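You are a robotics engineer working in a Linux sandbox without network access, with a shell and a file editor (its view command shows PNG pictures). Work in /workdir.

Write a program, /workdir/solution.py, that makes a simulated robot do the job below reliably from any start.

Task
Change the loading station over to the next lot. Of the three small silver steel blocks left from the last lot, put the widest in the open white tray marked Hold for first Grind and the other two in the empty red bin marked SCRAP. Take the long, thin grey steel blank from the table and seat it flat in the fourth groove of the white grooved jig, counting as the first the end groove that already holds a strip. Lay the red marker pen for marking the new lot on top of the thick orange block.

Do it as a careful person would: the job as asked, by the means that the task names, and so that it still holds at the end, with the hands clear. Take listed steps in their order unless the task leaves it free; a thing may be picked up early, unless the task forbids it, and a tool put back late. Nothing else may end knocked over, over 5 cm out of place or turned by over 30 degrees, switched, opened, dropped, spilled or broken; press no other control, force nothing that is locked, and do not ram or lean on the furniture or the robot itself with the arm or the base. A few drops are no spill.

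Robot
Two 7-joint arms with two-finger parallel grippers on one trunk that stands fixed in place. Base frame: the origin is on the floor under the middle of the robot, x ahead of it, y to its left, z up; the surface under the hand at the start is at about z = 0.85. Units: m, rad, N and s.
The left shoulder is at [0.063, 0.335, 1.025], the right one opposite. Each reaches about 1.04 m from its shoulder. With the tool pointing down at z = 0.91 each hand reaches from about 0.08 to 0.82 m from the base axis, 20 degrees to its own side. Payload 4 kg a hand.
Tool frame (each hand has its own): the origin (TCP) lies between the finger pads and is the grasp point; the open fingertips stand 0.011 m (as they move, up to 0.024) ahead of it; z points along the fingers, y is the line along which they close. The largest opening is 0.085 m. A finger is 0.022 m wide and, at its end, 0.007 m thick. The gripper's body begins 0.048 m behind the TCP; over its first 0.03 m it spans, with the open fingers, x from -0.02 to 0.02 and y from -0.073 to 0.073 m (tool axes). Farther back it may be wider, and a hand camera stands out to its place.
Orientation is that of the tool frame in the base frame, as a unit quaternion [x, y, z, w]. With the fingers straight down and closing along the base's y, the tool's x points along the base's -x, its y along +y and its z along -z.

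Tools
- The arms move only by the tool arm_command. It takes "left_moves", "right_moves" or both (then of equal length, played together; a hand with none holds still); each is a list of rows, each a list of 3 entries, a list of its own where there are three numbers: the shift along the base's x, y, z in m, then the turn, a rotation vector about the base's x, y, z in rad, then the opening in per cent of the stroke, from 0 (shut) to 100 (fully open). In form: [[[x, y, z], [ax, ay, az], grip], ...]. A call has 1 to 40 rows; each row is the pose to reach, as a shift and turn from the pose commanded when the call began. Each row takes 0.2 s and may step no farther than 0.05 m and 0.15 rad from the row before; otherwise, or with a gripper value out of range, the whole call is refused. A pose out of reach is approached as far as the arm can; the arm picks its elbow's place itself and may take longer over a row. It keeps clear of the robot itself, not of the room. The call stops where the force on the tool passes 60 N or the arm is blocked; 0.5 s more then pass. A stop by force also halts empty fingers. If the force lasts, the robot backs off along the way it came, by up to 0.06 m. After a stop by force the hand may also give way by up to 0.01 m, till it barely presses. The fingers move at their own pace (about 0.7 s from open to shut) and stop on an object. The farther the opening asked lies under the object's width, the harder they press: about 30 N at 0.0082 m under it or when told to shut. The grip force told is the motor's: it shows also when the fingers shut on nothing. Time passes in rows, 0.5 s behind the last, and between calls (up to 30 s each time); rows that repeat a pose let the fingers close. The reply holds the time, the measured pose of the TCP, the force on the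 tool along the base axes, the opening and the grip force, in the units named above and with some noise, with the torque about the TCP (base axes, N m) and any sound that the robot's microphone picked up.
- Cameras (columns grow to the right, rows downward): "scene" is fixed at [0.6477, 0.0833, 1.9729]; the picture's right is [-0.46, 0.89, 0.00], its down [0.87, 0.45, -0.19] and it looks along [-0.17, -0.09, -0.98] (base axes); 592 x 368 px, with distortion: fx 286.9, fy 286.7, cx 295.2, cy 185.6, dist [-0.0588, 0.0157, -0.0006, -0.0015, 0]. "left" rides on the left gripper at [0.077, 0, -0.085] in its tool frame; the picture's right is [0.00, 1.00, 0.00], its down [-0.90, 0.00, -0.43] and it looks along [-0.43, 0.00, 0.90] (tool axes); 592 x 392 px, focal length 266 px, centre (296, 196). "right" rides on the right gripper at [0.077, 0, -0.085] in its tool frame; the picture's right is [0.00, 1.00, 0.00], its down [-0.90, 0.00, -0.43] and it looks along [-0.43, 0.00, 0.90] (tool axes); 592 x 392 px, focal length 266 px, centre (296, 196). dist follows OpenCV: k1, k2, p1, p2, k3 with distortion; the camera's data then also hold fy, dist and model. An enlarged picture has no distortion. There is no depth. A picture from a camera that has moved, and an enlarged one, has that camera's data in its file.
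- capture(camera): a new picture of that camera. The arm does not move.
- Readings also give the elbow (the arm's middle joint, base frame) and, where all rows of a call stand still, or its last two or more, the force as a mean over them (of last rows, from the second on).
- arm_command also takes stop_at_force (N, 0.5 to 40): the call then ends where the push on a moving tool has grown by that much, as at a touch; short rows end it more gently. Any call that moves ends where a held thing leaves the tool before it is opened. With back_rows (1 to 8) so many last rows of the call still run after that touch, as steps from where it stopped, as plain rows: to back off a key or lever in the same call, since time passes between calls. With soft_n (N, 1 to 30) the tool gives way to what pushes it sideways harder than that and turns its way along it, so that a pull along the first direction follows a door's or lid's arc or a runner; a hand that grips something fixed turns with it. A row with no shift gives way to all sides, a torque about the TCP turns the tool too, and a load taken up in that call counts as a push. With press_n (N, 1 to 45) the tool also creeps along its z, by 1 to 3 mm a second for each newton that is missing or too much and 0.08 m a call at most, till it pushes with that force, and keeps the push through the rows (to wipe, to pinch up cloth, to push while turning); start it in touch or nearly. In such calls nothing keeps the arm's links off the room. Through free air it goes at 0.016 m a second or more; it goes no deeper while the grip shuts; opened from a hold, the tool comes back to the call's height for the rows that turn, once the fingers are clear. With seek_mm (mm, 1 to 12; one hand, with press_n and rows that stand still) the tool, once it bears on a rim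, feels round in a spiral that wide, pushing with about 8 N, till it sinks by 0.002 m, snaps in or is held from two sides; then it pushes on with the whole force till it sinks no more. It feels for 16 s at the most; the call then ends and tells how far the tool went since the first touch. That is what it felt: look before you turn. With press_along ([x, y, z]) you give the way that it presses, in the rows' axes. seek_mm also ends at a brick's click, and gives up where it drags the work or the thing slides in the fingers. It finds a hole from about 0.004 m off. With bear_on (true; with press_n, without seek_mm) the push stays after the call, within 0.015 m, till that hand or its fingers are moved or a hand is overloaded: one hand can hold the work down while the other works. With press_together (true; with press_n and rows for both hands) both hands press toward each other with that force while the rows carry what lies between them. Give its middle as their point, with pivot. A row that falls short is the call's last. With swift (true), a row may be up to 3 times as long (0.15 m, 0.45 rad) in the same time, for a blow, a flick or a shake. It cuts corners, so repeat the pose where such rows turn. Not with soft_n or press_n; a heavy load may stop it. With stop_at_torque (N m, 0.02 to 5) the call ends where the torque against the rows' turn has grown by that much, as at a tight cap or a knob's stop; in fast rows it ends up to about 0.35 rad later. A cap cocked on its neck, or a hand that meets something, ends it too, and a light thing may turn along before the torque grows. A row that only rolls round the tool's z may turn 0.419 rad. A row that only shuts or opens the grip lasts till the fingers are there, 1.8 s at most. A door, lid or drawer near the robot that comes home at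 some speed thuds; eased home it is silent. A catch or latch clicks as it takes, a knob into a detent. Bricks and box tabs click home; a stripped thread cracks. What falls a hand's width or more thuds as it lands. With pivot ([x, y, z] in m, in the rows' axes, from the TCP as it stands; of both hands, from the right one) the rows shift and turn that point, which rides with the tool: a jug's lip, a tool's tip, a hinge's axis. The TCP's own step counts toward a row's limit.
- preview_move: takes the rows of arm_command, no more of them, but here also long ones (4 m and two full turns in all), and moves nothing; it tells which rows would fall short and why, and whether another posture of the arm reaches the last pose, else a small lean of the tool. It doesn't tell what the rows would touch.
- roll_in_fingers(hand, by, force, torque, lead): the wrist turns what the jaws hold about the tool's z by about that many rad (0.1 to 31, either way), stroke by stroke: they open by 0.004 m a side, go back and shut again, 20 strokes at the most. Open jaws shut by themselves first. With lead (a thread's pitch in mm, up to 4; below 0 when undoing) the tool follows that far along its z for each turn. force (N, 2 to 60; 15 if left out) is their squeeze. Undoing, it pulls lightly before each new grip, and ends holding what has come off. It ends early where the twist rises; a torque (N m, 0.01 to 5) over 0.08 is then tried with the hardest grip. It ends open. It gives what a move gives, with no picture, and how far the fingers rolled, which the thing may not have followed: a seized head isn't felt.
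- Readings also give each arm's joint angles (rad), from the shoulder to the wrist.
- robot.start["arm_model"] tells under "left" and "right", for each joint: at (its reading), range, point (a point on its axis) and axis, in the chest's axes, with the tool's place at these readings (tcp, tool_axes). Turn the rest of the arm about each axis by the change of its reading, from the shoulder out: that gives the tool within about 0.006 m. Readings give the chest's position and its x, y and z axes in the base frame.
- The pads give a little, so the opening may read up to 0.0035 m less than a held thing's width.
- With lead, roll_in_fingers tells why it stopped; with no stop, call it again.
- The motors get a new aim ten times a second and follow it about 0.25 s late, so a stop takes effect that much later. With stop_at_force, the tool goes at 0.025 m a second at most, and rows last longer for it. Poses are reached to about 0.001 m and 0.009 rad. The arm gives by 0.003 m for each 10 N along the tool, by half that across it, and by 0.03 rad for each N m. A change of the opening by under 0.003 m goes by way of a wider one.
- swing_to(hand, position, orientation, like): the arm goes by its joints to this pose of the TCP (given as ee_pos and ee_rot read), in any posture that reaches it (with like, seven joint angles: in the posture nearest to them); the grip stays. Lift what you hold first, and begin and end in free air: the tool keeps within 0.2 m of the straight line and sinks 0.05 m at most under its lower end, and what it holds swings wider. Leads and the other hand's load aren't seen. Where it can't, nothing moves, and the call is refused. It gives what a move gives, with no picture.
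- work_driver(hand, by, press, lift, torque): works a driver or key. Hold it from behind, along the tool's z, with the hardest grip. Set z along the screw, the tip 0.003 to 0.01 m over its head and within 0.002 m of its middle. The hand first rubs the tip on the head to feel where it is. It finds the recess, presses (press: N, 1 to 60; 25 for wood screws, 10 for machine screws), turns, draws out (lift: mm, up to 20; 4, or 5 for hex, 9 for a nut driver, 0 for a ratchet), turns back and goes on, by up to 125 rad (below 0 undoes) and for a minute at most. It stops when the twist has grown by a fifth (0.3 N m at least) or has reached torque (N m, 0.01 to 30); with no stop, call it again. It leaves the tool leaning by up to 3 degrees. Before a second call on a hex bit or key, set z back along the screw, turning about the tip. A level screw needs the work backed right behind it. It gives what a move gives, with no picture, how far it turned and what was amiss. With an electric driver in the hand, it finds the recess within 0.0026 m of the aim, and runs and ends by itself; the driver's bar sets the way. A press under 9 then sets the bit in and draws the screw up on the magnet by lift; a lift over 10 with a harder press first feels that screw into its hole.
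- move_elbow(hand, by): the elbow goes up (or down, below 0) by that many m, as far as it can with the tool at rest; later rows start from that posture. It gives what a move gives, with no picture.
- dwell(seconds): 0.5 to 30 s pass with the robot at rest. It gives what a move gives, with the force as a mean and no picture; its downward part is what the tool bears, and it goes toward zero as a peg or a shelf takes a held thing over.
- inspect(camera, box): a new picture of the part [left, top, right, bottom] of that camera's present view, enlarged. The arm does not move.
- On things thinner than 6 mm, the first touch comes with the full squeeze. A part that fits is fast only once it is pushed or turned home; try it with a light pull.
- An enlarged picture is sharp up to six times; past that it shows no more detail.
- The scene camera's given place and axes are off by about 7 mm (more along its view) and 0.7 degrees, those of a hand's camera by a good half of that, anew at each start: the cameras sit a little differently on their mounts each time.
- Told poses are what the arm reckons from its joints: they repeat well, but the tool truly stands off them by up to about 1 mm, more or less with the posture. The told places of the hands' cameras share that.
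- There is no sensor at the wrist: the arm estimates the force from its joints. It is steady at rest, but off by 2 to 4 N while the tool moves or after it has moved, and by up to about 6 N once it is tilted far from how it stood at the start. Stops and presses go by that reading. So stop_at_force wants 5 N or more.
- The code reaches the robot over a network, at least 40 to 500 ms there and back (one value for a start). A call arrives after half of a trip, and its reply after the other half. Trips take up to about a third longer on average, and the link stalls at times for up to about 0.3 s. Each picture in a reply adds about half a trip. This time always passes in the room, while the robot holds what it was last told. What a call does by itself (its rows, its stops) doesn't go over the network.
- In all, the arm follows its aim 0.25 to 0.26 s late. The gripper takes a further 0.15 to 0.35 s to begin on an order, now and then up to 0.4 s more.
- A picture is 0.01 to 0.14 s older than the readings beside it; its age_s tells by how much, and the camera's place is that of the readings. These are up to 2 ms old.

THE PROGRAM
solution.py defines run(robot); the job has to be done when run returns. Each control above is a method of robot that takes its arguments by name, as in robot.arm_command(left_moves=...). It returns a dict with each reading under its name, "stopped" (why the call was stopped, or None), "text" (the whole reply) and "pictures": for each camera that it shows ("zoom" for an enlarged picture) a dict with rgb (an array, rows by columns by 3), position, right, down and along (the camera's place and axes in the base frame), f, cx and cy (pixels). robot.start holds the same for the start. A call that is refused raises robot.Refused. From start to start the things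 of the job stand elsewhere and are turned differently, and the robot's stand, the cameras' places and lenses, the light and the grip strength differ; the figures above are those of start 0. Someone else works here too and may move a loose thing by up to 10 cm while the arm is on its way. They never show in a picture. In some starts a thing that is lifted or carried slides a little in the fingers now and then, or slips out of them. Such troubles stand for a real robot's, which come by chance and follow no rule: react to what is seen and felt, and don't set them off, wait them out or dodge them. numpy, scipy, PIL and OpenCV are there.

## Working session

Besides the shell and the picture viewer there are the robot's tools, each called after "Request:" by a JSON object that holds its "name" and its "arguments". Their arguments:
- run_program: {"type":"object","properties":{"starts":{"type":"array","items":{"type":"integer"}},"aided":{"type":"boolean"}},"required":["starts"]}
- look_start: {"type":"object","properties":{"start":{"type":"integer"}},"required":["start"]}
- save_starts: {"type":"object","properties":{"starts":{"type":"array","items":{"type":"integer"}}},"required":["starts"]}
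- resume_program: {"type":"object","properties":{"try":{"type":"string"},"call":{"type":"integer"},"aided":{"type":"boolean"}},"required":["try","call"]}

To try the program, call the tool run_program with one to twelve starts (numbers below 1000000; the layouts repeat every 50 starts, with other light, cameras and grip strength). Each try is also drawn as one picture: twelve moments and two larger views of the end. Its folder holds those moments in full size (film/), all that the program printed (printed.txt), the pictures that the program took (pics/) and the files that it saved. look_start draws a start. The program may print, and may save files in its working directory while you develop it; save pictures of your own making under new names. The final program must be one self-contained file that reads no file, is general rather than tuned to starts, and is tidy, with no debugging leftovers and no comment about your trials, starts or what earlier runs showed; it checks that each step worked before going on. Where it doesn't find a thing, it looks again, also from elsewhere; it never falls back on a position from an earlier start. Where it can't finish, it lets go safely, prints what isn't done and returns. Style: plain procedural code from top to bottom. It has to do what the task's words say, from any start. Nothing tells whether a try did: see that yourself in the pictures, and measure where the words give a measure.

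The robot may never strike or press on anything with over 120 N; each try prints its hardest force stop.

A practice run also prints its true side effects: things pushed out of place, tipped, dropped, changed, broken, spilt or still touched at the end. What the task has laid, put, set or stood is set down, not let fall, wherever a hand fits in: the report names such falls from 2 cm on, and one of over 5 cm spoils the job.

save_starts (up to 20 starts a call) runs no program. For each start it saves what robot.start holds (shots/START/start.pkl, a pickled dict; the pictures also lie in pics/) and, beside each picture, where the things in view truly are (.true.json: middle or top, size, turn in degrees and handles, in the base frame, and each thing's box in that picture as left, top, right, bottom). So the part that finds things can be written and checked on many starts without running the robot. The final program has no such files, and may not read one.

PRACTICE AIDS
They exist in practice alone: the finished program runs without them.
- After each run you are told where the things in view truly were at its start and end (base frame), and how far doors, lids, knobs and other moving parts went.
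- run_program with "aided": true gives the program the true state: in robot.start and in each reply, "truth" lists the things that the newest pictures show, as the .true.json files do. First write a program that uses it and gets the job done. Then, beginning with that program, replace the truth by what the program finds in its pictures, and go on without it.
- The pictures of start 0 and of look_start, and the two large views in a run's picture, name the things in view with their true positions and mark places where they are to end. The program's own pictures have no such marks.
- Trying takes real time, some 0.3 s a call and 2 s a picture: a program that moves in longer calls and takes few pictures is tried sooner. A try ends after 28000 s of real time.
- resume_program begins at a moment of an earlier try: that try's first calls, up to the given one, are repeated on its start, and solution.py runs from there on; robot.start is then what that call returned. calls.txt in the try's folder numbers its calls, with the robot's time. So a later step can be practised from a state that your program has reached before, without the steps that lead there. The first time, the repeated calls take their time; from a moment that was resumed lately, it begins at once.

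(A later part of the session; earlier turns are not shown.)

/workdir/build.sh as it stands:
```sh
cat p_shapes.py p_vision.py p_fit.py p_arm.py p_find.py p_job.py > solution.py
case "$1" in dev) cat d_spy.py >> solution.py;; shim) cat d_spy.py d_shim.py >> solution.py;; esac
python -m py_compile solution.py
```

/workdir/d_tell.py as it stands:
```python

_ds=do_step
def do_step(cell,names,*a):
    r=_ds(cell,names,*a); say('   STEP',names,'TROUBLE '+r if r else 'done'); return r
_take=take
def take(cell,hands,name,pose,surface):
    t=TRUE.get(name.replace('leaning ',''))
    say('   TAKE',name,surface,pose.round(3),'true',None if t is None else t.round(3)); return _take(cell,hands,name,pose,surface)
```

```bash
cd /workdir && cat p_arm.py p_shapes.py
```

```text
# ---------------------------------------------------------------- the arms
# A stance is (x, y, z, yaw, tilt toward x, tilt toward y) of the point between the fingertips.
# At yaw 0 the fingers close along y and the camera is on the robot's side.

SIDE = {"right": -1, "left": 1}
TIP = 0.024             # from the TCP to the ends of the fingers
WRIST = 0.334           # from the wrist to the ends of the fingers
REACH = 0.723           # from the shoulder to the wrist
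STROKE = 0.085
OVER_THINGS = TABLE + 0.145
FLIP = Rotation.from_euler("y", np.pi)


def heading(angle):
    return np.array([np.cos(angle), np.sin(angle)])


def hand_turn(stances):
    """The turn of the hand's frame: x away from the camera, z up the fingers."""
    stances = np.asarray(stances)
    return (Rotation.from_rotvec(stances[..., [5, 4, 4]] * [1, -1, 0])
            * Rotation.from_rotvec(stances[..., 3:4] * [0, 0, 1]))


def shoulder(hand):
    return np.array([0.063, SIDE[hand] * 0.335, 1.025])


def outward(hand, point):
    return unit(point[:2] - shoulder(hand)[:2])


def wrist_of(hand, stance):
    """The wrist's place from the shoulder, and the yaw at which the last joint is in the middle of its range."""
    wrist = stance[:3] + hand_turn(stance).apply([0, 0, WRIST]) - shoulder(hand)
    return wrist, np.arctan2(wrist[1], wrist[0]) + SIDE[hand] * np.pi


def note_reply(cell, reply):
    """Keeps the latest readings, with each hand's stance and the gap between its fingers."""
    cell["reply"] = reply
    for hand in SIDE:
        turn = Rotation.from_quat(reply[hand + "_ee_rot"])
        down = turn.apply([0, 0, 1])
        tilt = down[:2] / np.sinc(np.arccos(-down[2].clip(-1)) / np.pi)
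        stance = np.r_[reply[hand + "_ee_pos"] + TIP * down, 0, tilt]
        stance[3] = wrapped((hand_turn(stance).inv() * turn * FLIP).as_rotvec()[2],
                            wrist_of(hand, stance)[1] - SIDE[hand] * reply[hand + "_joint angles"][6])
        cell[hand].update(stance=stance, gap=reply[hand + "_finger_gap"])


def grip_order(cell, hand):
    return float(np.clip(100 * cell[hand]["opening"] / STROKE, 0, 100))


def play(cell, hand, stances, **options):
    """One call of the arm, with a row for each stance. Tells why it stopped, if it did."""
    start = cell["reply"][hand + "_ee_pos"]
    back = Rotation.from_quat(cell["reply"][hand + "_ee_rot"]).inv()
    rows = [[(stance[:3] + hand_turn(stance).apply([0, 0, TIP]) - start).tolist(),
             (hand_turn(stance) * FLIP * back).as_rotvec().tolist(), grip_order(cell, hand)] for stance in stances]
    note_reply(cell, cell["robot"].arm_command(**{hand + "_moves": rows}, **options))
    check_hold(cell, hand)
    return cell["reply"]["stopped"]


def check_hold(cell, hand):
    load = cell[hand]["load"]
    if load and cell[hand]["gap"] < load["least gap"]:
        cell[hand]["load"] = None
        cell["last seen"] = cell[hand]["stance"][:2]
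        raise RuntimeError("it slipped out of the fingers")


def set_fingers(cell, hand, opening):
    cell[hand]["opening"] = opening
    rows = [[[0, 0, 0], [0, 0, 0], grip_order(cell, hand)]] * 2
    note_reply(cell, cell["robot"].arm_command(**{hand + "_moves": rows}))


def path_through(corners, step):
    """Stances along straight lines from just after the first corner to the last."""
    path = []
    for start, change in zip(corners, np.diff(corners, axis=0)):
        count = int(max(np.linalg.norm(change[:3]) / step, np.linalg.norm(change[3:]) / 0.125) + 0.98)
        path += [start + change * (k + 1) / count for k in range(count)]
    return path or corners[-1:]


def at_height(stance, z):
    return np.r_[stance[:2], z, stance[3:]]


def move(cell, hand, *stances, step=0.04):
    """Moves through free air in straight lines, and checks that the hand arrives."""
    path = path_through([cell[hand]["stance"], *stances], step)
    for first in range(0, len(path), 40):
        stopped = play(cell, hand, path[first:first + 40])
        miss = abs(cell[hand]["stance"] - path[:first + 40][-1])
        if stopped or miss[:3].max() > 0.006 or miss[3:].max() > 0.05:
            if not stopped:
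                cell[hand]["short of"].append(stances[-1])
            raise RuntimeError(f"the {hand} hand did not get through: {stopped or 'out of reach'}")


def lower(cell, hand, stance, step):
    """Feels its way down to the stance. Tells whether it touched something on the way."""
    path = path_through([cell[hand]["stance"], stance], step)
    return any(play(cell, hand, path[first:first + 40], stop_at_force=6) for first in range(0, len(path), 40))


# ---------------------------------------------------------------- room for the hands

# What is fixed round the jig's first place, in its frame: x from and to, y from and to, height.
FURNITURE = [(0.16, 0.8, -0.33, -0.195, 0.19), (0.21, 0.8, 0.11, 0.285, 0.19), (0.21, 0.8, 0.59, 0.76, 0.19),
             (0.28, 0.8, -0.09, 0.0, 0.15), (0.08, 0.26, -0.9, -0.285, 0.09), (-0.21, 0.08, -0.7, -0.25, 0.015)]


def box_of(pose, x, y, half_length, half_width, height):
    return np.r_[place(pose, [x, y, 0])[:2], pose[2]], half_length, half_width, TABLE + height


def solids(name, pose):
    """A thing as boxes: (pose, half length, half width, top)."""
    length, width, height = SHAPES[name]["size"]
    if name == "jig":
        return [box_of(pose, 0, -0.0195, 0.099, 0.1525, height)]
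    if name in ("bin", "tray"):
        return [wall for side in (-1, 1) for wall in (
            box_of(pose, 0, side * (width / 2 - 0.003), length / 2, 0.003, height),
            box_of(pose, side * (length / 2 - 0.003), 0, 0.003, width / 2, height))]
    return [box_of(pose, 0, 0, length / 2, width / 2, height)]


def boxes(cell, leave_out=()):
    """All that is known to stand on the table."""
    fixed = [box_of(cell["station"], (x0 + x1) / 2, (y0 + y1) / 2, (x1 - x0) / 2, (y1 - y0) / 2, height)
             for x0, x1, y0, y1, height in FURNITURE]
    return fixed + [box for name, pose in cell["things"].items() if name not in leave_out
                    for box in solids(name, pose)]


def hand_points(gap, load=None):
    """Points on the outside of a gripper and its load, in the hand's frame."""
    finger, knuckle = gap / 2 + 0.0075, 0.062 + 0.13 * gap
    slices = [(-0.011, 0.011, finger, 0), (-0.011, 0.011, finger, 0.034), (-0.02, 0.02, knuckle, 0.085),
              *np.linspace((-0.02, 0.02, finger + 0.018, 0.044), (-0.02, 0.02, knuckle, 0.08), 7),
              (-0.095, -0.066, 0.016, 0.108), (-0.038, 0.038, 0.04, 0.125), (-0.07, 0.04, 0.046, 0.168)]
    points = []
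    for x0, x1, y, z in slices:
        for along in np.linspace(0, 1, int(max(x1 - x0, 2 * y) / 0.008) + 2):
            points += [(x0 + along * (x1 - x0), side, z) for side in (-y, y)]
            points += [(end, y * (2 * along - 1), z) for end in (x0, x1)]
    return np.vstack([points, load_points(load)]) if load else np.array(points)


def load_points(load, grow=0.0, height=0.0):
    """Points along the sides of a load, in the hand's frame."""
    along = np.linspace(-0.5, 0.5, 15) * (load["extent"] + 2 * grow) + load["pose"][0]
    return Rotation.from_euler("y", load["lean"]).apply(
        [(x, side * (load["span"] / 2 + grow), height - load["hang"]) for x in along for side in (-1, 1)])


def clearance(stances, points, obstacles):
    """For each stance, the least distance from the gripper's points to the boxes."""
    stances = np.array(stances)
    points = points @ hand_turn(stances).as_matrix().transpose(0, 2, 1) + stances[:, None, :3]
    least = np.full(len(stances), 1.0)
    for pose, length, width, top in obstacles:
        outside = np.dstack([abs(local(pose, points)) - [length, width], points[..., 2] - top])
        distance = np.linalg.norm(np.maximum(outside, 0), axis=2) + np.minimum(outside.max(2), 0)
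        least = np.minimum(least, distance.min(1))
    return least


def within_reach(hand, stance):
    """The stance with its yaw in the wrist's range, or None if the arm cannot take it and rise from it."""
    wrist, middle = wrist_of(hand, stance)
    lifted = wrist + [0, 0, max(OVER_THINGS - stance[2], 0)]
    yaw = wrapped(stance[3], middle)
    if np.linalg.norm(wrist) > 0.26 and np.linalg.norm(lifted) < REACH - 0.003 and abs(yaw - middle) < np.radians(166):
        return np.r_[stance[:3], yaw, stance[4:]]
    return None


def best_stance(cell, hand, options, points, least, leave_out=()):
    """Of (stance, cost) options, a cheap one in reach that leaves much room; None if none leaves the least."""
    options = [(within_reach(hand, stance), cost) for stance, cost in options]
    options = [(stance, cost) for stance, cost in options if stance is not None]
    if not options:
        return None
    stances, costs = np.array([stance for stance, _ in options]), np.array([cost for _, cost in options], float)
    room = clearance(stances, points, boxes(cell, leave_out))
    costs += 0.0005 * abs(stances[:, 3] - cell[hand]["stance"][3]) - np.minimum(room, 0.02) + (room < least)
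    for failed in cell[hand]["short of"]:
        costs += 0.1 * (abs(stances - failed) < [0.05, 0.05, 0.2, 0.2, 0.1, 0.1]).all(1)
    return stances[costs.argmin()] if room[costs.argmin()] >= least else None


def raised(hand, stance, z):
    """The stance taken up to the height, and drawn in toward the shoulder as far as the arm then needs."""
    stance = at_height(stance, max(stance[2], z))
    wrist, _ = wrist_of(hand, stance)
    excess = np.linalg.norm(wrist[:2]) - np.sqrt(REACH ** 2 - wrist[2] ** 2)
    return stance - np.r_[max(excess, 0) * unit(wrist[:2]), 0, 0, 0, 0]


def travel(cell, hand, stance):
    """Goes up, round the shoulder at the lowest height that clears everything, and down to the stance."""
    start, obstacles, centre = cell[hand]["stance"], boxes(cell), shoulder(hand)[:2]
    points = hand_points(max(cell[hand]["gap"], cell[hand]["opening"]), cell[hand]["load"])
    radius, middle, routes = np.linalg.norm([start[:2], stance[:2]] - centre, axis=1).mean(), (start + stance) / 2, []
    for z in np.arange(TABLE + 0.035, TABLE + 0.25, 0.01):
        for distance in (radius, min(radius, 0.45)) if z > OVER_THINGS else (radius,):
            middle[:2] = centre + distance * outward(hand, middle)
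            corners = [raised(hand, corner, height) for corner, height in (
                (start, min(z, OVER_THINGS)), (start, z), (middle, z), (stance, z), (stance, min(z, OVER_THINGS)))]
            room = clearance(corners + path_through(corners, 0.015), points, obstacles).min()
            routes.append((round(min(room, 0.018), 3), corners))
        if max(room for room, _ in routes) >= 0.018:
            break
    move(cell, hand, *max(routes, key=lambda route: route[0])[1], stance)


def straighten(cell, hand, most):
    """Where the elbow has wandered farther round than the most, swings the arm back upright, high in free air."""
    side, away = SIDE[hand], outward(hand, cell[hand]["stance"])
    for bearing in (float(np.clip(side * np.arctan2(away[1], away[0]), -0.4, 0.8)), 0.8, 0.0):
        if abs(cell["reply"][hand + "_joint angles"][2]) <= most:
            return
        point = shoulder(hand)[:2] + 0.38 * heading(side * bearing)
        travel(cell, hand, np.r_[point, TABLE + 0.25, side * (bearing + np.pi), 0, 0])
        try:
            note_reply(cell, cell["robot"].swing_to(hand=hand, position=cell["reply"][hand + "_ee_pos"],
                                                    orientation=cell["reply"][hand + "_ee_rot"],
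                                                    like=[-bearing, 0.2, 0, 1.4, 0, 1.55, 0]))
        except cell["robot"].Refused:
            continue
        check_hold(cell, hand)


def park(cell, hand):
    """Takes the hand out to its own side."""
    side = SIDE[hand]
    straighten(cell, hand, 1.2)
    stance = np.array([0.38, side * 0.65, 1.06, side * np.clip(side * cell[hand]["stance"][3], 1.5, 5), 0, 0])
    if abs(cell[hand]["stance"] - stance)[:3].max() > 0.02:
        travel(cell, hand, stance)


def use(cell, hand):
    """Makes way for this hand, and gets it ready."""
    park(cell, "left" if hand == "right" else "right")
    if not cell[hand]["load"]:
        straighten(cell, hand, 2.0)
"""Changes the loading station over to the next lot. Units: m, rad, N."""
from itertools import product

import cv2
import numpy as np
from scipy.ndimage import gaussian_filter, gaussian_filter1d, maximum_filter1d
from scipy.optimize import least_squares
from scipy.spatial.transform import Rotation

TABLE = 0.85
GROOVE_FLOOR = TABLE + 0.051
PITCH = 0.0355          # from groove to groove
MOUNT_ERROR = np.array([0.003, 0.003, 0.006, 0.005, 0.005, 0.005])


# ---------------------------------------------------------------- what the things look like
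# Each thing has its own frame: x along it, z up from what it stands on. The jig's frame lies in
# the middle of the fourth groove from the closed end of the cross channel, with y toward that end.
# A leaning blank is known by its lower end; its frame is the one it would have if it lay flat.

def mirrored(layer, x, y, length, breadth):
    """A part of a shape together with its mirror images."""
    return [(layer, a, b, length, breadth) for a in {x, -x} for b in {y, -y}]


def loop(length, width, z, corner=0.001):
    """The four edges of a level rectangle, anticlockwise, without its corners."""
    x, y = length / 2, width / 2
    return [((-x + corner, -y, z), (x - corner, -y, z)), ((x, -y + corner, z), (x, y - corner, z)),
            ((x - corner, y, z), (-x + corner, y, z)), ((-x, y - corner, z), (-x, -y + corner, z))]


def steel_bar(length, width, height, step, least, zoom, gaps):
    return {"size": (length, width, height), "cell": 0.001, "step": step, "period": 180, "apart": 0.012,
            "parts": mirrored("side", length / 4, width / 2, length / 2 - 0.004, 0)
            + mirrored("end", length / 2, 0, 0, width - 0.003)
            + mirrored("no side", length / 2 + 0.011, width / 2, 0.004, 0)
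            + mirrored("calm", 0, width / 2 + 0.009, length, 0.004)
            + mirrored("plain", length / 4, 0, length / 2, width - 0.003),
            "level": height, "least": least, "sure": 0.48, "gaps": gaps,
            "view turn": 0, "view height": 0.1, "zoom": zoom}


def groove_edges():
    """The upper edges of the jig's grooves and cross channel, with the brighter top on their left."""
    edges = []
    for y in PITCH * np.arange(-4, 4):
        for near, far in ((0.016, 0.085), (-0.085, -0.016)):
            edges += [((far, y - 0.0075), (near, y - 0.0075)), ((near, y + 0.0075), (far, y + 0.0075))]
        edges += [((0.0888, y + 0.005), (0.0888, y - 0.005)), ((-0.0888, y - 0.005), (-0.0888, y + 0.005))]
        if -4.5 * PITCH < y - PITCH < 0.5 * PITCH:
            edges += [((0.0115, y - 0.011), (0.0115, y - 0.025)), ((-0.0115, y - 0.025), (-0.0115, y - 0.011))]
    return [((*a, 0.056), (*b, 0.056)) for a, b in edges]


NARROW, WIDE = [148, 76, 444, 272], [92, 10, 500, 280]
SHAPES = {
    "block 20": steel_bar(0.035, 0.020, 0.009, 6, 0.28, NARROW, [(0.018, 0.0215), (0.033, 0.0365), (0.0078, 0.0095)]),
    "block 10": steel_bar(0.035, 0.010, 0.009, 6, 0.28, NARROW, [(0.0035, 0.011), (0.033, 0.0365)]),
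    "block 5": steel_bar(0.035, 0.005, 0.009, 6, 0.28, NARROW, [(0.0035, 0.011), (0.033, 0.0365)]),
    "blank": steel_bar(0.172, 0.012, 0.002, 1.5, 0.36, WIDE, [(0.0117, 0.0135)]),
    "leaning blank": {
        **steel_bar(0.172, 0.012, 0.002, 3, 0.36, WIDE, [(0.008, 0.0135)]), "period": 360, "apart": 0.04,
        "parts": [("side", x, y, 0.022, 0) for x in (-0.073, -0.049) for y in (-0.006, 0.006)]
        + [("no side", -0.097, y, 0.004, 0) for y in (-0.006, 0.006)]
        + [("end", -0.086, 0, 0, 0.009), ("plain", -0.061, 0, 0.05, 0.009)]},
    "marker": {
        "size": (0.135, 0.018, 0.018), "level": 0.009, "cell": 0.002, "step": 3, "period": 360, "apart": 0.03,
        "parts": [("red", 0.034, 0, 0.016, 0.008), ("red", 0.055, 0, 0.016, 0.008),
                  ("warm", -0.064, 0, 0.004, 0.008), ("plain", -0.048, 0, 0.02, 0.008),
                  ("plain", 0.004, 0, 0.02, 0.008), ("end", 0.0675, 0, 0, 0.008),
                  ("side", 0.045, 0.009, 0.036, 0), ("side", 0.045, -0.009, 0.036, 0)],
        "edges": loop(0.135, 0.018, 0.009, 0.004), "reach": (0.005, 0.003, 0.002),
        "least": 0.55, "sure": 0.68, "gaps": [(0.014, 0.024)], "view turn": 0, "view height": 0.1, "zoom": WIDE},
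    "orange block": {
        "size": (0.198, 0.079, 0.05), "level": 0.05, "cell": 0.003, "step": 3, "period": 180, "apart": 0.05,
        "parts": mirrored("orange", 0.05, 0.02, 0.09, 0.034)
        + mirrored("side", 0.05, 0.0395, 0.09, 0) + mirrored("end", 0.099, 0, 0, 0.07),
        "corners": [(x, y, z) for x in (-0.099, 0.099) for y in (-0.0395, 0.0395) for z in (0, 0.05)],
        "above": 0, "layer": "warm", "sign": 1, "reach": (0.02, 0.008, 0.003),
        "least": 0.5, "sure": 0.6, "view turn": np.pi / 2, "view height": 0.11, "zoom": None},
    "bin": {
        "size": (0.302, 0.102, 0.115), "level": 0.115, "cell": 0.004, "step": 4, "period": 360, "apart": 0.05,
        "parts": [("red", x, y, 0.075, 0.04) for x in (-0.06, 0.02, 0.105) for y in (-0.025, 0.025)]
        + [("side", x, y, 0.11, 0) for x in (-0.035, 0.085) for y in (-0.05, 0.05)],
        "corners": [(x, y, z) for y in (-0.051, 0.051)
                    for x, z in ((0.151, 0), (0.151, 0.115), (-0.098, 0.115), (-0.151, 0.062), (-0.13, 0))],
        "above": 0.05, "layer": "red", "sign": 1, "reach": (0.04, 0.025, 0.01, 0.004),
        "least": 0.5, "sure": 0.6, "view turn": np.pi / 2, "view height": 0.06, "zoom": None},
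    "tray": {
        "size": (0.26, 0.174, 0.052), "level": 0.052, "cell": 0.0025, "step": 2, "period": 180, "apart": 0.05,
        "parts": mirrored("side rim", 0.06, 0.0848, 0.11, 0) + mirrored("end rim", 0.1275, 0.04, 0, 0.07)
        + mirrored("plain", 0.06, 0, 0.11, 0.15) + [("calm", 0, 0, 0.16, 0.08)],
        "edges": loop(0.26, 0.174, 0.052, 0.012) + [(b, a) for a, b in loop(0.251, 0.165, 0.052, 0.008)],
        "sign": 1, "reach": (0.006, 0.003, 0.002),
        "least": 0.55, "sure": 0.68, "view turn": np.pi / 2, "view height": 0.11, "zoom": None},
    "jig": {
        "size": (0.198, 0.345, 0.056), "level": 0.056, "cell": 0.0025, "step": 2, "period": 360, "apart": 0.02,
        "parts": [("warm", 0, y, 0.016, 0.01) for y in (-0.155, -0.145, -0.1, -0.05, 0.034, 0.042, 0.05)]
        + [("plain", 0, y, 0.016, 0.005) for y in (0.072, 0.079, 0.086)] + mirrored("plain", 0.06, 0, 0.05, 0.24)
        + mirrored("plain", 0.024, 0.04, 0.006, 0.08) + [("plain", x, -0.12, 0.006, 0.06) for x in (-0.024, 0.024)],
        "edges": groove_edges(), "sign": 1, "reach": (0.006, 0.003, 0.0015, 0.001),
        "least": 0.6, "sure": 0.75, "view turn": 0, "view height": 0.11, "zoom": None},
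}
BLOCKS = ("block 20", "block 10", "block 5")
STEEL = BLOCKS + ("blank", "leaning blank")
LARGE = ("jig", "orange block", "bin", "tray")
```

```bash
cd /workdir && ./build.sh dev && cat d_tell.py >> solution.py && awk 'length>120' p_*.py
```

```text
(no output)
```

Request:
{"name": "run_program", "arguments": {"starts": [1012,1013,1014,1015,1016,1017,1018,1019,1020,1021,1022,1023], "aided": true}}

```text
start 1012: the program ran to its end; ended at 311 s after 144 calls; force stops 0; side effects: none; picture: runs/051_start1012/film.png
truly, at the start (base frame, m): gauge block middle [0.307, -0.009, 0.854], turned -4.0 degrees; scrap bin middle [0.61, -0.211, 0.907], turned 0.0 degrees; gauge block middle [0.278, -0.217, 0.854], turned -24.0 degrees; gauge block middle [0.518, 0.162, 0.854], turned -77.0 degrees; parts tray middle [0.724, 0.282, 0.876], turned -90.0 degrees; steel blank middle [0.228, 0.116, 0.851], turned 93.0 degrees; fourth jig groove top [0.436, -0.136, 0.9], turned -90.0 degrees; marker pen middle [0.319, 0.21, 0.859], turned 13.0 degrees; stop block middle [0.459, 0.041, 0.875], turned -90.0 degrees; ground strip middle [0.436, -0.029, 0.902], turned 0.0 degrees; loading jig middle [0.436, -0.155, 0.878], turned -90.0 degrees
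truly, at the end (base frame, m): gauge block middle [0.609, -0.193, 0.858], turned -1.0 degrees; scrap bin middle [0.61, -0.211, 0.907], turned 0.0 degrees; gauge block middle [0.601, -0.154, 0.858], turned 0.0 degrees; gauge block middle [0.704, 0.284, 0.858], turned 0.0 degrees; parts tray middle [0.724, 0.282, 0.876], turned -90.0 degrees; steel blank middle [0.436, -0.136, 0.902], turned 179.0 degrees; fourth jig groove top [0.436, -0.136, 0.9], turned -90.0 degrees; marker pen middle [0.458, 0.05, 0.908], turned 1.0 degrees; stop block middle [0.459, 0.041, 0.875], turned -90.0 degrees; acrylic frame middle [0.368, -0.612, 0.854], turned -92.0 degrees; microfibre cloth middle [0.391, 0.619, 0.853], its own corners [[0.217, 0.78, 0.853], [0.232, 0.456, 0.854], [0.555, 0.465, 0.853], [0.54, 0.788, 0.855]], 100% lying open; plastic guide middle [0.37, -0.545, 0.86], turned -92.0 degrees; plastic spacer middle [0.366, -0.492, 0.86], turned -91.0 degrees; plastic spacer middle [0.356, -0.484, 0.862], turned -94.0 degrees; plastic spacer middle [0.357, -0.484, 0.86], turned -91.0 degrees; plastic spacer middle [0.365, -0.477, 0.86], turned -91.0 degrees
truly, parts that move: line two start button slides from 0 (shut) to 4 (open) mm: -0 at the start, -0 to -0 on the way, -0 at the end; line one start button slides from 0 (shut) to 4 (open) mm: -0 at the start, -0 to -0 on the way, -0 at the end; line two direction switch turns from -45 (shut) to 45 (open) degrees: 0 at the start, 0 to 0 on the way, 0 at the end

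start 1013: the program ran to its end; ended at 345 s after 149 calls; force stops 0; side effects: none; picture: runs/051_start1013/film.png
truly, at the start (base frame, m): gauge block middle [0.312, -0.257, 0.854], turned 142.0 degrees; scrap bin middle [0.66, -0.311, 0.907], turned 0.0 degrees; gauge block middle [0.266, -0.281, 0.854], turned -52.0 degrees; gauge block middle [0.547, 0.135, 0.854], turned 157.0 degrees; parts tray middle [0.741, 0.187, 0.876], turned 8.0 degrees; steel blank middle [0.296, 0.185, 0.851], turned -105.0 degrees; fourth jig groove top [0.486, -0.236, 0.9], turned -90.0 degrees; marker pen middle [0.437, 0.09, 0.859], turned 2.0 degrees; stop block middle [0.509, -0.059, 0.875], turned -90.0 degrees; loading jig middle [0.486, -0.255, 0.878], turned -90.0 degrees; ground strip middle [0.486, -0.129, 0.902], turned 0.0 degrees; plastic guide middle [0.42, -0.543, 0.86], turned -91.0 degrees; plastic spacer middle [0.408, -0.561, 0.86], turned -91.0 degrees; plastic spacer middle [0.418, -0.569, 0.862], turned -94.0 degrees; plastic spacer middle [0.41, -0.569, 0.86], turned -91.0 degrees
truly, at the end (base frame, m): gauge block middle [0.662, -0.314, 0.858], turned 0.0 degrees; scrap bin middle [0.66, -0.311, 0.907], turned 0.0 degrees; gauge block middle [0.661, -0.353, 0.858], turned -180.0 degrees; gauge block middle [0.699, 0.197, 0.858], turned -82.0 degrees; parts tray middle [0.741, 0.187, 0.876], turned 8.0 degrees; steel blank middle [0.487, -0.236, 0.902], turned -180.0 degrees; fourth jig groove top [0.486, -0.236, 0.9], turned -90.0 degrees; marker pen middle [0.509, -0.052, 0.909], turned 0.0 degrees; stop block middle [0.509, -0.059, 0.875], turned -90.0 degrees; plastic guide middle [0.42, -0.645, 0.86], turned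 -92.0 degrees; plastic spacer middle [0.406, -0.584, 0.862], turned -94.0 degrees; plastic spacer middle [0.416, -0.592, 0.86], turned -91.0 degrees; plastic spacer middle [0.407, -0.584, 0.86], turned -91.0 degrees; plastic spacer middle [0.415, -0.577, 0.86], turned -91.0 degrees; plastic spacer middle [0.418, -0.569, 0.862], turned -94.0 degrees; acrylic frame middle [0.418, -0.712, 0.854], turned -92.0 degrees
truly, parts that move: line two start button slides from 0 (shut) to 4 (open) mm: -0 at the start, -0 to -0 on the way, -0 at the end; line two direction switch turns from -45 (shut) to 45 (open) degrees: 0 at the start, 0 to 0 on the way, 0 at the end

start 1014: the program ran to its end; ended at 325 s after 139 calls; force stops 0; side effects: none; picture: runs/051_start1014/film.png
truly, at the start (base frame, m): gauge block middle [0.353, -0.23, 0.854], turned 76.0 degrees; scrap bin middle [0.685, -0.251, 0.907], turned 168.0 degrees; gauge block middle [0.353, -0.314, 0.854], turned 0.0 degrees; gauge block middle [0.57, 0.131, 0.854], turned 122.0 degrees; parts tray middle [0.714, 0.231, 0.876], turned -94.0 degrees; steel blank middle [0.289, -0.034, 0.851], turned -110.0 degrees; fourth jig groove top [0.486, -0.186, 0.9], turned -90.0 degrees; marker pen middle [0.426, 0.156, 0.859], turned 96.0 degrees; stop block middle [0.509, -0.009, 0.875], turned -90.0 degrees; ground strip middle [0.486, -0.079, 0.902], turned 0.0 degrees; loading jig middle [0.486, -0.205, 0.878], turned -90.0 degrees
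truly, at the end (base frame, m): scrap bin middle [0.685, -0.251, 0.907], turned 168.0 degrees; gauge block middle [0.683, -0.291, 0.858], turned -11.0 degrees; gauge block middle [0.715, 0.233, 0.858], turned 177.0 degrees; parts tray middle [0.714, 0.231, 0.876], turned -94.0 degrees; steel blank middle [0.487, -0.187, 0.902], turned 180.0 degrees; fourth jig groove top [0.486, -0.186, 0.9], turned -90.0 degrees; marker pen middle [0.511, 0.001, 0.909], turned -180.0 degrees; stop block middle [0.509, -0.009, 0.875], turned -90.0 degrees; acrylic frame middle [0.418, -0.662, 0.854], turned -92.0 degrees; plastic guide middle [0.42, -0.595, 0.86], turned -92.0 degrees; plastic spacer middle [0.416, -0.542, 0.86], turned -91.0 degrees; plastic spacer middle [0.406, -0.534, 0.862], turned -94.0 degrees; microfibre cloth middle [0.441, 0.569, 0.853], its own corners [[0.267, 0.73, 0.853], [0.282, 0.406, 0.854], [0.605, 0.415, 0.853], [0.59, 0.738, 0.855]], 100% lying open; plastic spacer middle [0.407, -0.534, 0.86], turned -91.0 degrees; plastic spacer middle [0.415, -0.527, 0.86], turned -91.0 degrees; plastic spacer middle [0.418, -0.519, 0.862], turned -94.0 degrees
truly, parts that move: line two start button slides from 0 (shut) to 4 (open) mm: -0 at the start, -0 to -0 on the way, -0 at the end; line two direction switch turns from -45 (shut) to 45 (open) degrees: 0 at the start, 0 to 0 on the way, 0 at the end

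start 1015: the program ran to its end; ended at 426 s after 169 calls; force stops 0; side effects: none; picture: runs/051_start1015/film.png
truly, at the start (base frame, m): gauge block middle [0.282, -0.169, 0.854], turned -173.0 degrees; scrap bin middle [0.61, -0.311, 0.907], turned 0.0 degrees; gauge block middle [0.296, -0.289, 0.854], turned 50.0 degrees; gauge block middle [0.524, 0.095, 0.854], turned 104.0 degrees; parts tray middle [0.701, 0.158, 0.876], turned -94.0 degrees; steel blank middle [0.323, 0.103, 0.851], turned 85.0 degrees; fourth jig groove top [0.436, -0.236, 0.9], turned -90.0 degrees; marker pen middle [0.266, 0.143, 0.859], turned -86.0 degrees; stop block middle [0.459, -0.059, 0.875], turned -90.0 degrees; loading jig middle [0.436, -0.256, 0.878], turned -90.0 degrees; ground strip middle [0.436, -0.13, 0.902], turned 0.0 degrees; plastic guide middle [0.37, -0.543, 0.86], turned -91.0 degrees; plastic spacer middle [0.357, -0.561, 0.86], turned -91.0 degrees; plastic spacer middle [0.368, -0.569, 0.862], turned -95.0 degrees; plastic spacer middle [0.36, -0.569, 0.86], turned -91.0 degrees; plastic spacer middle [0.365, -0.577, 0.86], turned -91.0 degrees
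truly, at the end (base frame, m): scrap bin middle [0.61, -0.311, 0.907], turned 0.0 degrees; gauge block middle [0.612, -0.312, 0.858], turned 180.0 degrees; gauge block middle [0.68, 0.159, 0.858], turned 176.0 degrees; parts tray middle [0.701, 0.158, 0.876], turned -94.0 degrees; steel blank middle [0.437, -0.236, 0.902], turned 0.0 degrees; fourth jig groove top [0.436, -0.236, 0.9], turned -90.0 degrees; marker pen middle [0.461, -0.052, 0.909], turned 1.0 degrees; stop block middle [0.459, -0.059, 0.875], turned -90.0 degrees; plastic guide middle [0.37, -0.645, 0.86], turned -92.0 degrees; plastic spacer middle [0.366, -0.592, 0.86], turned -91.0 degrees; plastic spacer middle [0.356, -0.584, 0.862], turned -95.0 degrees; plastic spacer middle [0.357, -0.584, 0.86], turned -91.0 degrees; plastic spacer middle [0.365, -0.577, 0.86], turned -91.0 degrees; plastic spacer middle [0.368, -0.569, 0.862], turned -95.0 degrees; acrylic frame middle [0.368, -0.712, 0.854], turned -92.0 degrees; plastic spacer middle [0.36, -0.569, 0.86], turned -91.0 degrees
truly, parts that move: line two start button slides from 0 (shut) to 4 (open) mm: -0 at the start, -0 to -0 on the way, -0 at the end; line one start button slides from 0 (shut) to 4 (open) mm: -0 at the start, -0 to -0 on the way, -0 at the end; line two direction switch turns from -45 (shut) to 45 (open) degrees: 0 at the start, 0 to 0 on the way, 0 at the end; line one direction switch turns from -45 (shut) to 45 (open) degrees: 0 at the start, 0 to 0 on the way, 0 at the end

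start 1016: the program ran to its end; ended at 306 s after 134 calls; force stops 0; side effects: none; picture: runs/051_start1016/film.png
truly, at the start (base frame, m): gauge block middle [0.32, -0.143, 0.854], turned 123.0 degrees; scrap bin middle [0.66, -0.261, 0.907], turned 0.0 degrees; gauge block middle [0.302, -0.302, 0.854], turned -85.0 degrees; gauge block middle [0.572, 0.126, 0.854], turned -136.0 degrees; parts tray middle [0.762, 0.245, 0.876], turned -72.0 degrees; steel blank middle [0.297, 0.142, 0.851], turned -102.0 degrees; fourth jig groove top [0.486, -0.186, 0.9], turned -90.0 degrees; marker pen middle [0.406, 0.18, 0.859], turned -97.0 degrees; stop block middle [0.509, -0.009, 0.875], turned -90.0 degrees; loading jig middle [0.486, -0.206, 0.878], turned -90.0 degrees; ground strip middle [0.486, -0.08, 0.902], turned 0.0 degrees; plastic guide middle [0.42, -0.493, 0.86], turned -91.0 degrees; plastic spacer middle [0.407, -0.511, 0.86], turned -91.0 degrees; plastic spacer middle [0.418, -0.519, 0.862], turned -95.0 degrees; plastic spacer middle [0.41, -0.519, 0.86], turned -91.0 degrees; line two start button middle [0.823, -0.232, 0.982], slid to -0.0 (shut 0.0, open 0.004)
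truly, at the end (base frame, m): gauge block middle [0.658, -0.302, 0.858], turned 0.0 degrees; scrap bin middle [0.66, -0.261, 0.907], turned 0.0 degrees; gauge block middle [0.659, -0.262, 0.858], turned -180.0 degrees; gauge block middle [0.712, 0.27, 0.858], turned -162.0 degrees; parts tray middle [0.762, 0.245, 0.876], turned -72.0 degrees; steel blank middle [0.487, -0.187, 0.902], turned 180.0 degrees; fourth jig groove top [0.486, -0.186, 0.9], turned -90.0 degrees; marker pen middle [0.509, 0.001, 0.909], turned 180.0 degrees; stop block middle [0.509, -0.009, 0.875], turned -90.0 degrees; acrylic frame middle [0.418, -0.662, 0.854], turned -92.0 degrees; plastic guide middle [0.42, -0.595, 0.86], turned -92.0 degrees; plastic spacer middle [0.416, -0.542, 0.86], turned -91.0 degrees; plastic spacer middle [0.406, -0.534, 0.862], turned -95.0 degrees; microfibre cloth middle [0.441, 0.569, 0.853], its own corners [[0.267, 0.73, 0.853], [0.282, 0.406, 0.854], [0.605, 0.415, 0.853], [0.59, 0.738, 0.855]], 100% lying open; plastic spacer middle [0.407, -0.534, 0.86], turned -91.0 degrees; plastic spacer middle [0.415, -0.527, 0.86], turned -91.0 degrees
truly, parts that move: line two start button slides from 0 (shut) to 4 (open) mm: -0 at the start, -0 to -0 on the way, -0 at the end; line two direction switch turns from -45 (shut) to 45 (open) degrees: 0 at the start, 0 to 0 on the way, 0 at the end

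start 1017: the program ran to its end; ended at 393 s after 151 calls; force stops 0; side effects: none; picture: runs/051_start1017/film.png
truly, at the start (base frame, m): gauge block middle [0.315, -0.187, 0.854], turned 154.0 degrees; scrap bin middle [0.684, -0.308, 0.907], turned -174.0 degrees; gauge block middle [0.27, -0.282, 0.854], turned 29.0 degrees; gauge block middle [0.595, 0.14, 0.854], turned 84.0 degrees; parts tray middle [0.749, 0.196, 0.876], turned -1.0 degrees; steel blank middle [0.378, 0.158, 0.851], turned -24.0 degrees; fourth jig groove top [0.486, -0.236, 0.9], turned -90.0 degrees; marker pen middle [0.49, 0.083, 0.859], turned 4.0 degrees; stop block middle [0.529, -0.04, 0.875], turned 88.0 degrees; ground strip middle [0.486, -0.13, 0.902], turned 0.0 degrees; loading jig middle [0.486, -0.256, 0.878], turned -90.0 degrees
truly, at the end (base frame, m): gauge block middle [0.683, -0.308, 0.858], turned -163.0 degrees; scrap bin middle [0.684, -0.308, 0.907], turned -174.0 degrees; gauge block middle [0.689, -0.348, 0.858], turned -5.0 degrees; gauge block middle [0.754, 0.198, 0.858], turned 89.0 degrees; parts tray middle [0.749, 0.196, 0.876], turned -1.0 degrees; steel blank middle [0.487, -0.236, 0.902], turned 0.0 degrees; fourth jig groove top [0.486, -0.236, 0.9], turned -90.0 degrees; marker pen middle [0.529, -0.05, 0.909], turned -2.0 degrees; stop block middle [0.529, -0.04, 0.875], turned 88.0 degrees; plastic guide middle [0.42, -0.645, 0.86], turned -92.0 degrees; plastic spacer middle [0.406, -0.584, 0.862], turned -95.0 degrees; plastic spacer middle [0.416, -0.592, 0.86], turned -91.0 degrees; plastic spacer middle [0.407, -0.584, 0.86], turned -91.0 degrees; plastic spacer middle [0.415, -0.577, 0.86], turned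 -91.0 degrees; acrylic frame middle [0.418, -0.712, 0.854], turned -92.0 degrees; plastic spacer middle [0.418, -0.569, 0.862], turned -95.0 degrees
truly, parts that move: line two start button slides from 0 (shut) to 4 (open) mm: -0 at the start, -0 to -0 on the way, -0 at the end; line two direction switch turns from -45 (shut) to 45 (open) degrees: 0 at the start, 0 to 0 on the way, 0 at the end; line one start button slides from 0 (shut) to 4 (open) mm: -0 at the start, -0 to -0 on the way, -0 at the end

start 1018: the program ran to its end; ended at 310 s after 140 calls; force stops 0; side effects: none; picture: runs/051_start1018/film.png
truly, at the start (base frame, m): gauge block middle [0.294, -0.167, 0.854], turned 52.0 degrees; scrap bin middle [0.66, -0.211, 0.907], turned 0.0 degrees; gauge block middle [0.311, -0.329, 0.854], turned 107.0 degrees; gauge block middle [0.533, 0.179, 0.854], turned -49.0 degrees; parts tray middle [0.725, 0.255, 0.876], turned 88.0 degrees; steel blank middle [0.278, -0.039, 0.851], turned 85.0 degrees; fourth jig groove top [0.486, -0.136, 0.9], turned -90.0 degrees; marker pen middle [0.34, 0.16, 0.859], turned 0.0 degrees; stop block middle [0.509, 0.041, 0.875], turned -90.0 degrees; ground strip middle [0.486, -0.03, 0.902], turned 0.0 degrees; loading jig middle [0.486, -0.156, 0.878], turned -90.0 degrees
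truly, at the end (base frame, m): gauge block middle [0.661, -0.254, 0.858], turned 0.0 degrees; scrap bin middle [0.66, -0.211, 0.907], turned 0.0 degrees; gauge block middle [0.65, -0.173, 0.858], turned -180.0 degrees; gauge block middle [0.705, 0.256, 0.858], turned -2.0 degrees; parts tray middle [0.725, 0.255, 0.876], turned 88.0 degrees; steel blank middle [0.486, -0.137, 0.902], turned 0.0 degrees; fourth jig groove top [0.486, -0.136, 0.9], turned -90.0 degrees; marker pen middle [0.507, 0.049, 0.909], turned 0.0 degrees; stop block middle [0.509, 0.041, 0.875], turned -90.0 degrees; acrylic frame middle [0.418, -0.612, 0.854], turned -92.0 degrees; microfibre cloth middle [0.441, 0.619, 0.853], its own corners [[0.267, 0.78, 0.853], [0.282, 0.456, 0.854], [0.605, 0.465, 0.853], [0.59, 0.788, 0.855]], 100% lying open; plastic guide middle [0.42, -0.545, 0.86], turned -92.0 degrees; plastic spacer middle [0.416, -0.492, 0.86], turned -91.0 degrees; plastic spacer middle [0.406, -0.484, 0.862], turned -95.0 degrees; plastic spacer middle [0.407, -0.484, 0.86], turned -91.0 degrees; plastic spacer middle [0.415, -0.477, 0.86], turned -91.0 degrees
truly, parts that move: line two start button slides from 0 (shut) to 4 (open) mm: -0 at the start, -0 to -0 on the way, -0 at the end; line two direction switch turns from -45 (shut) to 45 (open) degrees: 0 at the start, 0 to 0 on the way, 0 at the end

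start 1019: the program ran to its end; ended at 530 s after 214 calls; force stops 0; side effects: none; picture: runs/051_start1019/film.png
truly, at the start (base frame, m): gauge block middle [0.328, -0.125, 0.854], turned 166.0 degrees; scrap bin middle [0.66, -0.311, 0.907], turned 0.0 degrees; gauge block middle [0.303, -0.226, 0.854], turned -5.0 degrees; gauge block middle [0.601, 0.09, 0.854], turned -138.0 degrees; parts tray middle [0.774, 0.182, 0.876], turned -90.0 degrees; steel blank middle [0.276, 0.049, 0.851], turned -75.0 degrees; fourth jig groove top [0.486, -0.236, 0.9], turned -90.0 degrees; marker pen middle [0.435, 0.147, 0.859], turned 84.0 degrees; stop block middle [0.509, -0.059, 0.875], turned -90.0 degrees; ground strip middle [0.486, -0.13, 0.902], turned 0.0 degrees; loading jig middle [0.486, -0.256, 0.878], turned -90.0 degrees
truly, at the end (base frame, m): gauge block middle [0.662, -0.352, 0.858], turned 0.0 degrees; scrap bin middle [0.66, -0.311, 0.907], turned 0.0 degrees; gauge block middle [0.662, -0.312, 0.858], turned -180.0 degrees; gauge block middle [0.767, 0.182, 0.858], turned -91.0 degrees; parts tray middle [0.774, 0.182, 0.876], turned -90.0 degrees; steel blank middle [0.487, -0.236, 0.902], turned -180.0 degrees; fourth jig groove top [0.486, -0.236, 0.9], turned -90.0 degrees; marker pen middle [0.509, -0.053, 0.909], turned 1.0 degrees; stop block middle [0.509, -0.059, 0.875], turned -90.0 degrees; plastic guide middle [0.42, -0.645, 0.86], turned -92.0 degrees; plastic spacer middle [0.406, -0.584, 0.862], turned -95.0 degrees; plastic spacer middle [0.416, -0.592, 0.86], turned -91.0 degrees; plastic spacer middle [0.407, -0.584, 0.86], turned -91.0 degrees; plastic spacer middle [0.415, -0.577, 0.86],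 turned -91.0 degrees; acrylic frame middle [0.418, -0.712, 0.854], turned -92.0 degrees; plastic spacer middle [0.418, -0.569, 0.862], turned -95.0 degrees
truly, parts that move: line two start button slides from 0 (shut) to 4 (open) mm: -0 at the start, -0 to -0 on the way, -0 at the end; line two direction switch turns from -45 (shut) to 45 (open) degrees: 0 at the start, 0 to 0 on the way, 0 at the end; line one start button slides from 0 (shut) to 4 (open) mm: -0 at the start, -0 to -0 on the way, -0 at the end

start 1020: the program ran to its end; ended at 352 s after 144 calls; force stops 0; side effects: none; picture: runs/051_start1020/film.png
truly, at the start (base frame, m): gauge block middle [0.324, -0.182, 0.854], turned -105.0 degrees; scrap bin middle [0.681, -0.2, 0.907], turned 171.0 degrees; gauge block middle [0.307, -0.261, 0.854], turned 36.0 degrees; gauge block middle [0.525, 0.225, 0.854], turned -18.0 degrees; parts tray middle [0.723, 0.271, 0.876], turned 101.0 degrees; steel blank middle [0.277, 0.022, 0.851], turned -68.0 degrees; fourth jig groove top [0.486, -0.136, 0.9], turned -90.0 degrees; marker pen middle [0.38, 0.172, 0.859], turned -69.0 degrees; stop block middle [0.509, 0.041, 0.875], turned -90.0 degrees; loading jig middle [0.486, -0.156, 0.878], turned -90.0 degrees; ground strip middle [0.486, -0.03, 0.902], turned 0.0 degrees; plastic guide middle [0.42, -0.443, 0.86], turned -91.0 degrees; plastic spacer middle [0.407, -0.461, 0.86], turned -91.0 degrees; plastic spacer middle [0.418, -0.469, 0.862], turned -95.0 degrees; plastic spacer middle [0.41, -0.469, 0.86], turned -91.0 degrees; plastic spacer middle [0.415, -0.477, 0.86], turned -91.0 degrees
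truly, at the end (base frame, m): scrap bin middle [0.681, -0.2, 0.907], turned 171.0 degrees; gauge block middle [0.672, -0.199, 0.858], turned 172.0 degrees; gauge block middle [0.702, 0.267, 0.858], turned -168.0 degrees; parts tray middle [0.723, 0.271, 0.876], turned 101.0 degrees; steel blank middle [0.486, -0.136, 0.902], turned 0.0 degrees; fourth jig groove top [0.486, -0.136, 0.9], turned -90.0 degrees; marker pen middle [0.51, 0.048, 0.909], turned 0.0 degrees; stop block middle [0.509, 0.041, 0.875], turned -90.0 degrees; acrylic frame middle [0.418, -0.612, 0.854], turned -92.0 degrees; microfibre cloth middle [0.441, 0.619, 0.853], its own corners [[0.267, 0.78, 0.853], [0.282, 0.456, 0.854], [0.605, 0.465, 0.853], [0.59, 0.788, 0.855]], 100% lying open; plastic guide middle [0.42, -0.545, 0.86], turned -92.0 degrees; plastic spacer middle [0.416, -0.492, 0.86], turned -91.0 degrees; plastic spacer middle [0.406, -0.484, 0.862], turned -95.0 degrees; plastic spacer middle [0.407, -0.484, 0.86], turned -91.0 degrees; plastic spacer middle [0.415, -0.477, 0.86], turned -91.0 degrees; plastic spacer middle [0.418, -0.469, 0.862], turned -95.0 degrees
truly, parts that move: line two start button slides from 0 (shut) to 4 (open) mm: -0 at the start, -0 to -0 on the way, -0 at the end; line two direction switch turns from -45 (shut) to 45 (open) degrees: 0 at the start, 0 to 0 on the way, 0 at the end

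start 1021: the program ran to its end; ended at 333 s after 143 calls; force stops 0; side effects: none; picture: runs/051_start1021/film.png
truly, at the start (base frame, m): gauge block middle [0.355, -0.253, 0.854], turned 23.0 degrees; scrap bin middle [0.66, -0.311, 0.907], turned 0.0 degrees; gauge block middle [0.347, -0.37, 0.854], turned -27.0 degrees; gauge block middle [0.606, 0.081, 0.854], turned -40.0 degrees; parts tray middle [0.774, 0.182, 0.876], turned -90.0 degrees; steel blank middle [0.296, -0.096, 0.851], turned -123.0 degrees; fourth jig groove top [0.486, -0.236, 0.9], turned -90.0 degrees; marker pen middle [0.37, 0.117, 0.859], turned 103.0 degrees; stop block middle [0.476, -0.038, 0.875], turned 95.0 degrees; loading jig middle [0.486, -0.256, 0.878], turned -90.0 degrees; ground strip middle [0.486, -0.13, 0.902], turned 0.0 degrees; plastic guide middle [0.42, -0.543, 0.86], turned -91.0 degrees; plastic spacer middle [0.407, -0.561, 0.86], turned -91.0 degrees; plastic spacer middle [0.418, -0.569, 0.862], turned -95.0 degrees; plastic spacer middle [0.41, -0.569, 0.86], turned -91.0 degrees
truly, at the end (base frame, m): gauge block middle [0.674, -0.312, 0.858], turned 0.0 degrees; scrap bin middle [0.66, -0.311, 0.907], turned 0.0 degrees; gauge block middle [0.654, -0.352, 0.858], turned 180.0 degrees; gauge block middle [0.776, 0.181, 0.858], turned -180.0 degrees; parts tray middle [0.774, 0.182, 0.876], turned -90.0 degrees; steel blank middle [0.486, -0.237, 0.902], turned 180.0 degrees; fourth jig groove top [0.486, -0.236, 0.9], turned -90.0 degrees; marker pen middle [0.477, -0.045, 0.909], turned -175.0 degrees; stop block middle [0.476, -0.038, 0.875], turned 95.0 degrees; plastic guide middle [0.42, -0.645, 0.86], turned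 -92.0 degrees; plastic spacer middle [0.406, -0.584, 0.862], turned -95.0 degrees; plastic spacer middle [0.416, -0.592, 0.86], turned -91.0 degrees; plastic spacer middle [0.407, -0.584, 0.86], turned -91.0 degrees; plastic spacer middle [0.415, -0.577, 0.86], turned -91.0 degrees; acrylic frame middle [0.418, -0.712, 0.854], turned -92.0 degrees; plastic spacer middle [0.418, -0.569, 0.862], turned -95.0 degrees
truly, parts that move: line two start button slides from 0 (shut) to 4 (open) mm: -0 at the start, -0 to -0 on the way, -0 at the end; line two direction switch turns from -45 (shut) to 45 (open) degrees: 0 at the start, 0 to 0 on the way, 0 at the end; line one start button slides from 0 (shut) to 4 (open) mm: -0 at the start, -0 to -0 on the way, -0 at the end

start 1022: the program ran to its end; ended at 445 s after 183 calls; force stops 0; side effects: none; picture: runs/051_start1022/film.png
truly, at the start (base frame, m): gauge block middle [0.339, -0.232, 0.854], turned -108.0 degrees; scrap bin middle [0.71, -0.311, 0.907], turned 0.0 degrees; gauge block middle [0.385, -0.402, 0.854], turned 158.0 degrees; gauge block middle [0.607, 0.145, 0.854], turned -163.0 degrees; parts tray middle [0.824, 0.182, 0.876], turned -90.0 degrees; steel blank middle [0.34, -0.097, 0.851], turned 92.0 degrees; fourth jig groove top [0.536, -0.236, 0.9], turned -90.0 degrees; marker pen middle [0.491, 0.068, 0.859], turned 49.0 degrees; stop block middle [0.559, -0.059, 0.875], turned -90.0 degrees; ground strip middle [0.536, -0.13, 0.902], turned 0.0 degrees; loading jig middle [0.536, -0.256, 0.878], turned -90.0 degrees
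truly, at the end (base frame, m): gauge block middle [0.712, -0.312, 0.858], turned -180.0 degrees; scrap bin middle [0.71, -0.311, 0.907], turned 0.0 degrees; gauge block middle [0.709, -0.353, 0.858], turned 180.0 degrees; gauge block middle [0.818, 0.177, 0.858], turned 0.0 degrees; parts tray middle [0.824, 0.182, 0.876], turned -90.0 degrees; steel blank middle [0.537, -0.236, 0.902], turned 0.0 degrees; fourth jig groove top [0.536, -0.236, 0.9], turned -90.0 degrees; marker pen middle [0.563, -0.053, 0.909], turned 0.0 degrees; stop block middle [0.559, -0.059, 0.875], turned -90.0 degrees; plastic guide middle [0.47, -0.645, 0.86], turned -92.0 degrees; plastic spacer middle [0.456, -0.584, 0.862], turned -95.0 degrees; plastic spacer middle [0.457, -0.584, 0.86], turned -91.0 degrees; plastic spacer middle [0.466, -0.592, 0.86], turned -91.0 degrees; plastic spacer middle [0.465, -0.577, 0.86], turned -91.0 degrees; plastic spacer middle [0.46, -0.569, 0.86], turned -91.0 degrees; plastic spacer middle [0.468, -0.569, 0.862], turned -95.0 degrees
truly, parts that move: line two start button slides from 0 (shut) to 4 (open) mm: -0 at the start, -0 to -0 on the way, -0 at the end; line two direction switch turns from -45 (shut) to 45 (open) degrees: 0 at the start, 0 to 0 on the way, 0 at the end

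start 1023: the program ran to its end; ended at 328 s after 137 calls; force stops 0; side effects: none; picture: runs/051_start1023/film.png
truly, at the start (base frame, m): gauge block middle [0.287, -0.204, 0.854], turned -30.0 degrees; scrap bin middle [0.66, -0.311, 0.907], turned 0.0 degrees; gauge block middle [0.317, -0.364, 0.854], turned 128.0 degrees; gauge block middle [0.596, 0.108, 0.854], turned -42.0 degrees; parts tray middle [0.74, 0.183, 0.876], turned -96.0 degrees; steel blank middle [0.431, 0.025, 0.851], turned 179.0 degrees; fourth jig groove top [0.486, -0.236, 0.9], turned -90.0 degrees; marker pen middle [0.333, 0.099, 0.859], turned -179.0 degrees; stop block middle [0.509, -0.059, 0.875], turned -90.0 degrees; loading jig middle [0.486, -0.256, 0.878], turned -90.0 degrees; ground strip middle [0.486, -0.13, 0.902], turned 0.0 degrees; plastic guide middle [0.42, -0.543, 0.86], turned -91.0 degrees; plastic spacer middle [0.407, -0.561, 0.86], turned -91.0 degrees; plastic spacer middle [0.418, -0.569, 0.862], turned -95.0 degrees; plastic spacer middle [0.41, -0.569, 0.86], turned -91.0 degrees
truly, at the end (base frame, m): gauge block middle [0.658, -0.353, 0.858], turned -180.0 degrees; scrap bin middle [0.66, -0.311, 0.907], turned 0.0 degrees; gauge block middle [0.661, -0.313, 0.858], turned 0.0 degrees; gauge block middle [0.741, 0.184, 0.858], turned -5.0 degrees; parts tray middle [0.74, 0.183, 0.876], turned -96.0 degrees; steel blank middle [0.487, -0.235, 0.902], turned 180.0 degrees; fourth jig groove top [0.486, -0.236, 0.9], turned -90.0 degrees; marker pen middle [0.508, -0.049, 0.909], turned 180.0 degrees; stop block middle [0.509, -0.059, 0.875], turned -90.0 degrees; plastic guide middle [0.42, -0.645, 0.86], turned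 -92.0 degrees; plastic spacer middle [0.406, -0.584, 0.862], turned -95.0 degrees; plastic spacer middle [0.416, -0.592, 0.86], turned -91.0 degrees; plastic spacer middle [0.407, -0.584, 0.86], turned -91.0 degrees; plastic spacer middle [0.415, -0.577, 0.86], turned -91.0 degrees; acrylic frame middle [0.418, -0.712, 0.854], turned -92.0 degrees; plastic spacer middle [0.418, -0.569, 0.862], turned -95.0 degrees
truly, parts that move: line two start button slides from 0 (shut) to 4 (open) mm: -0 at the start, -0 to -0 on the way, -0 at the end; line one start button slides from 0 (shut) to 4 (open) mm: -0 at the start, -0 to -0 on the way, -0 at the end
```

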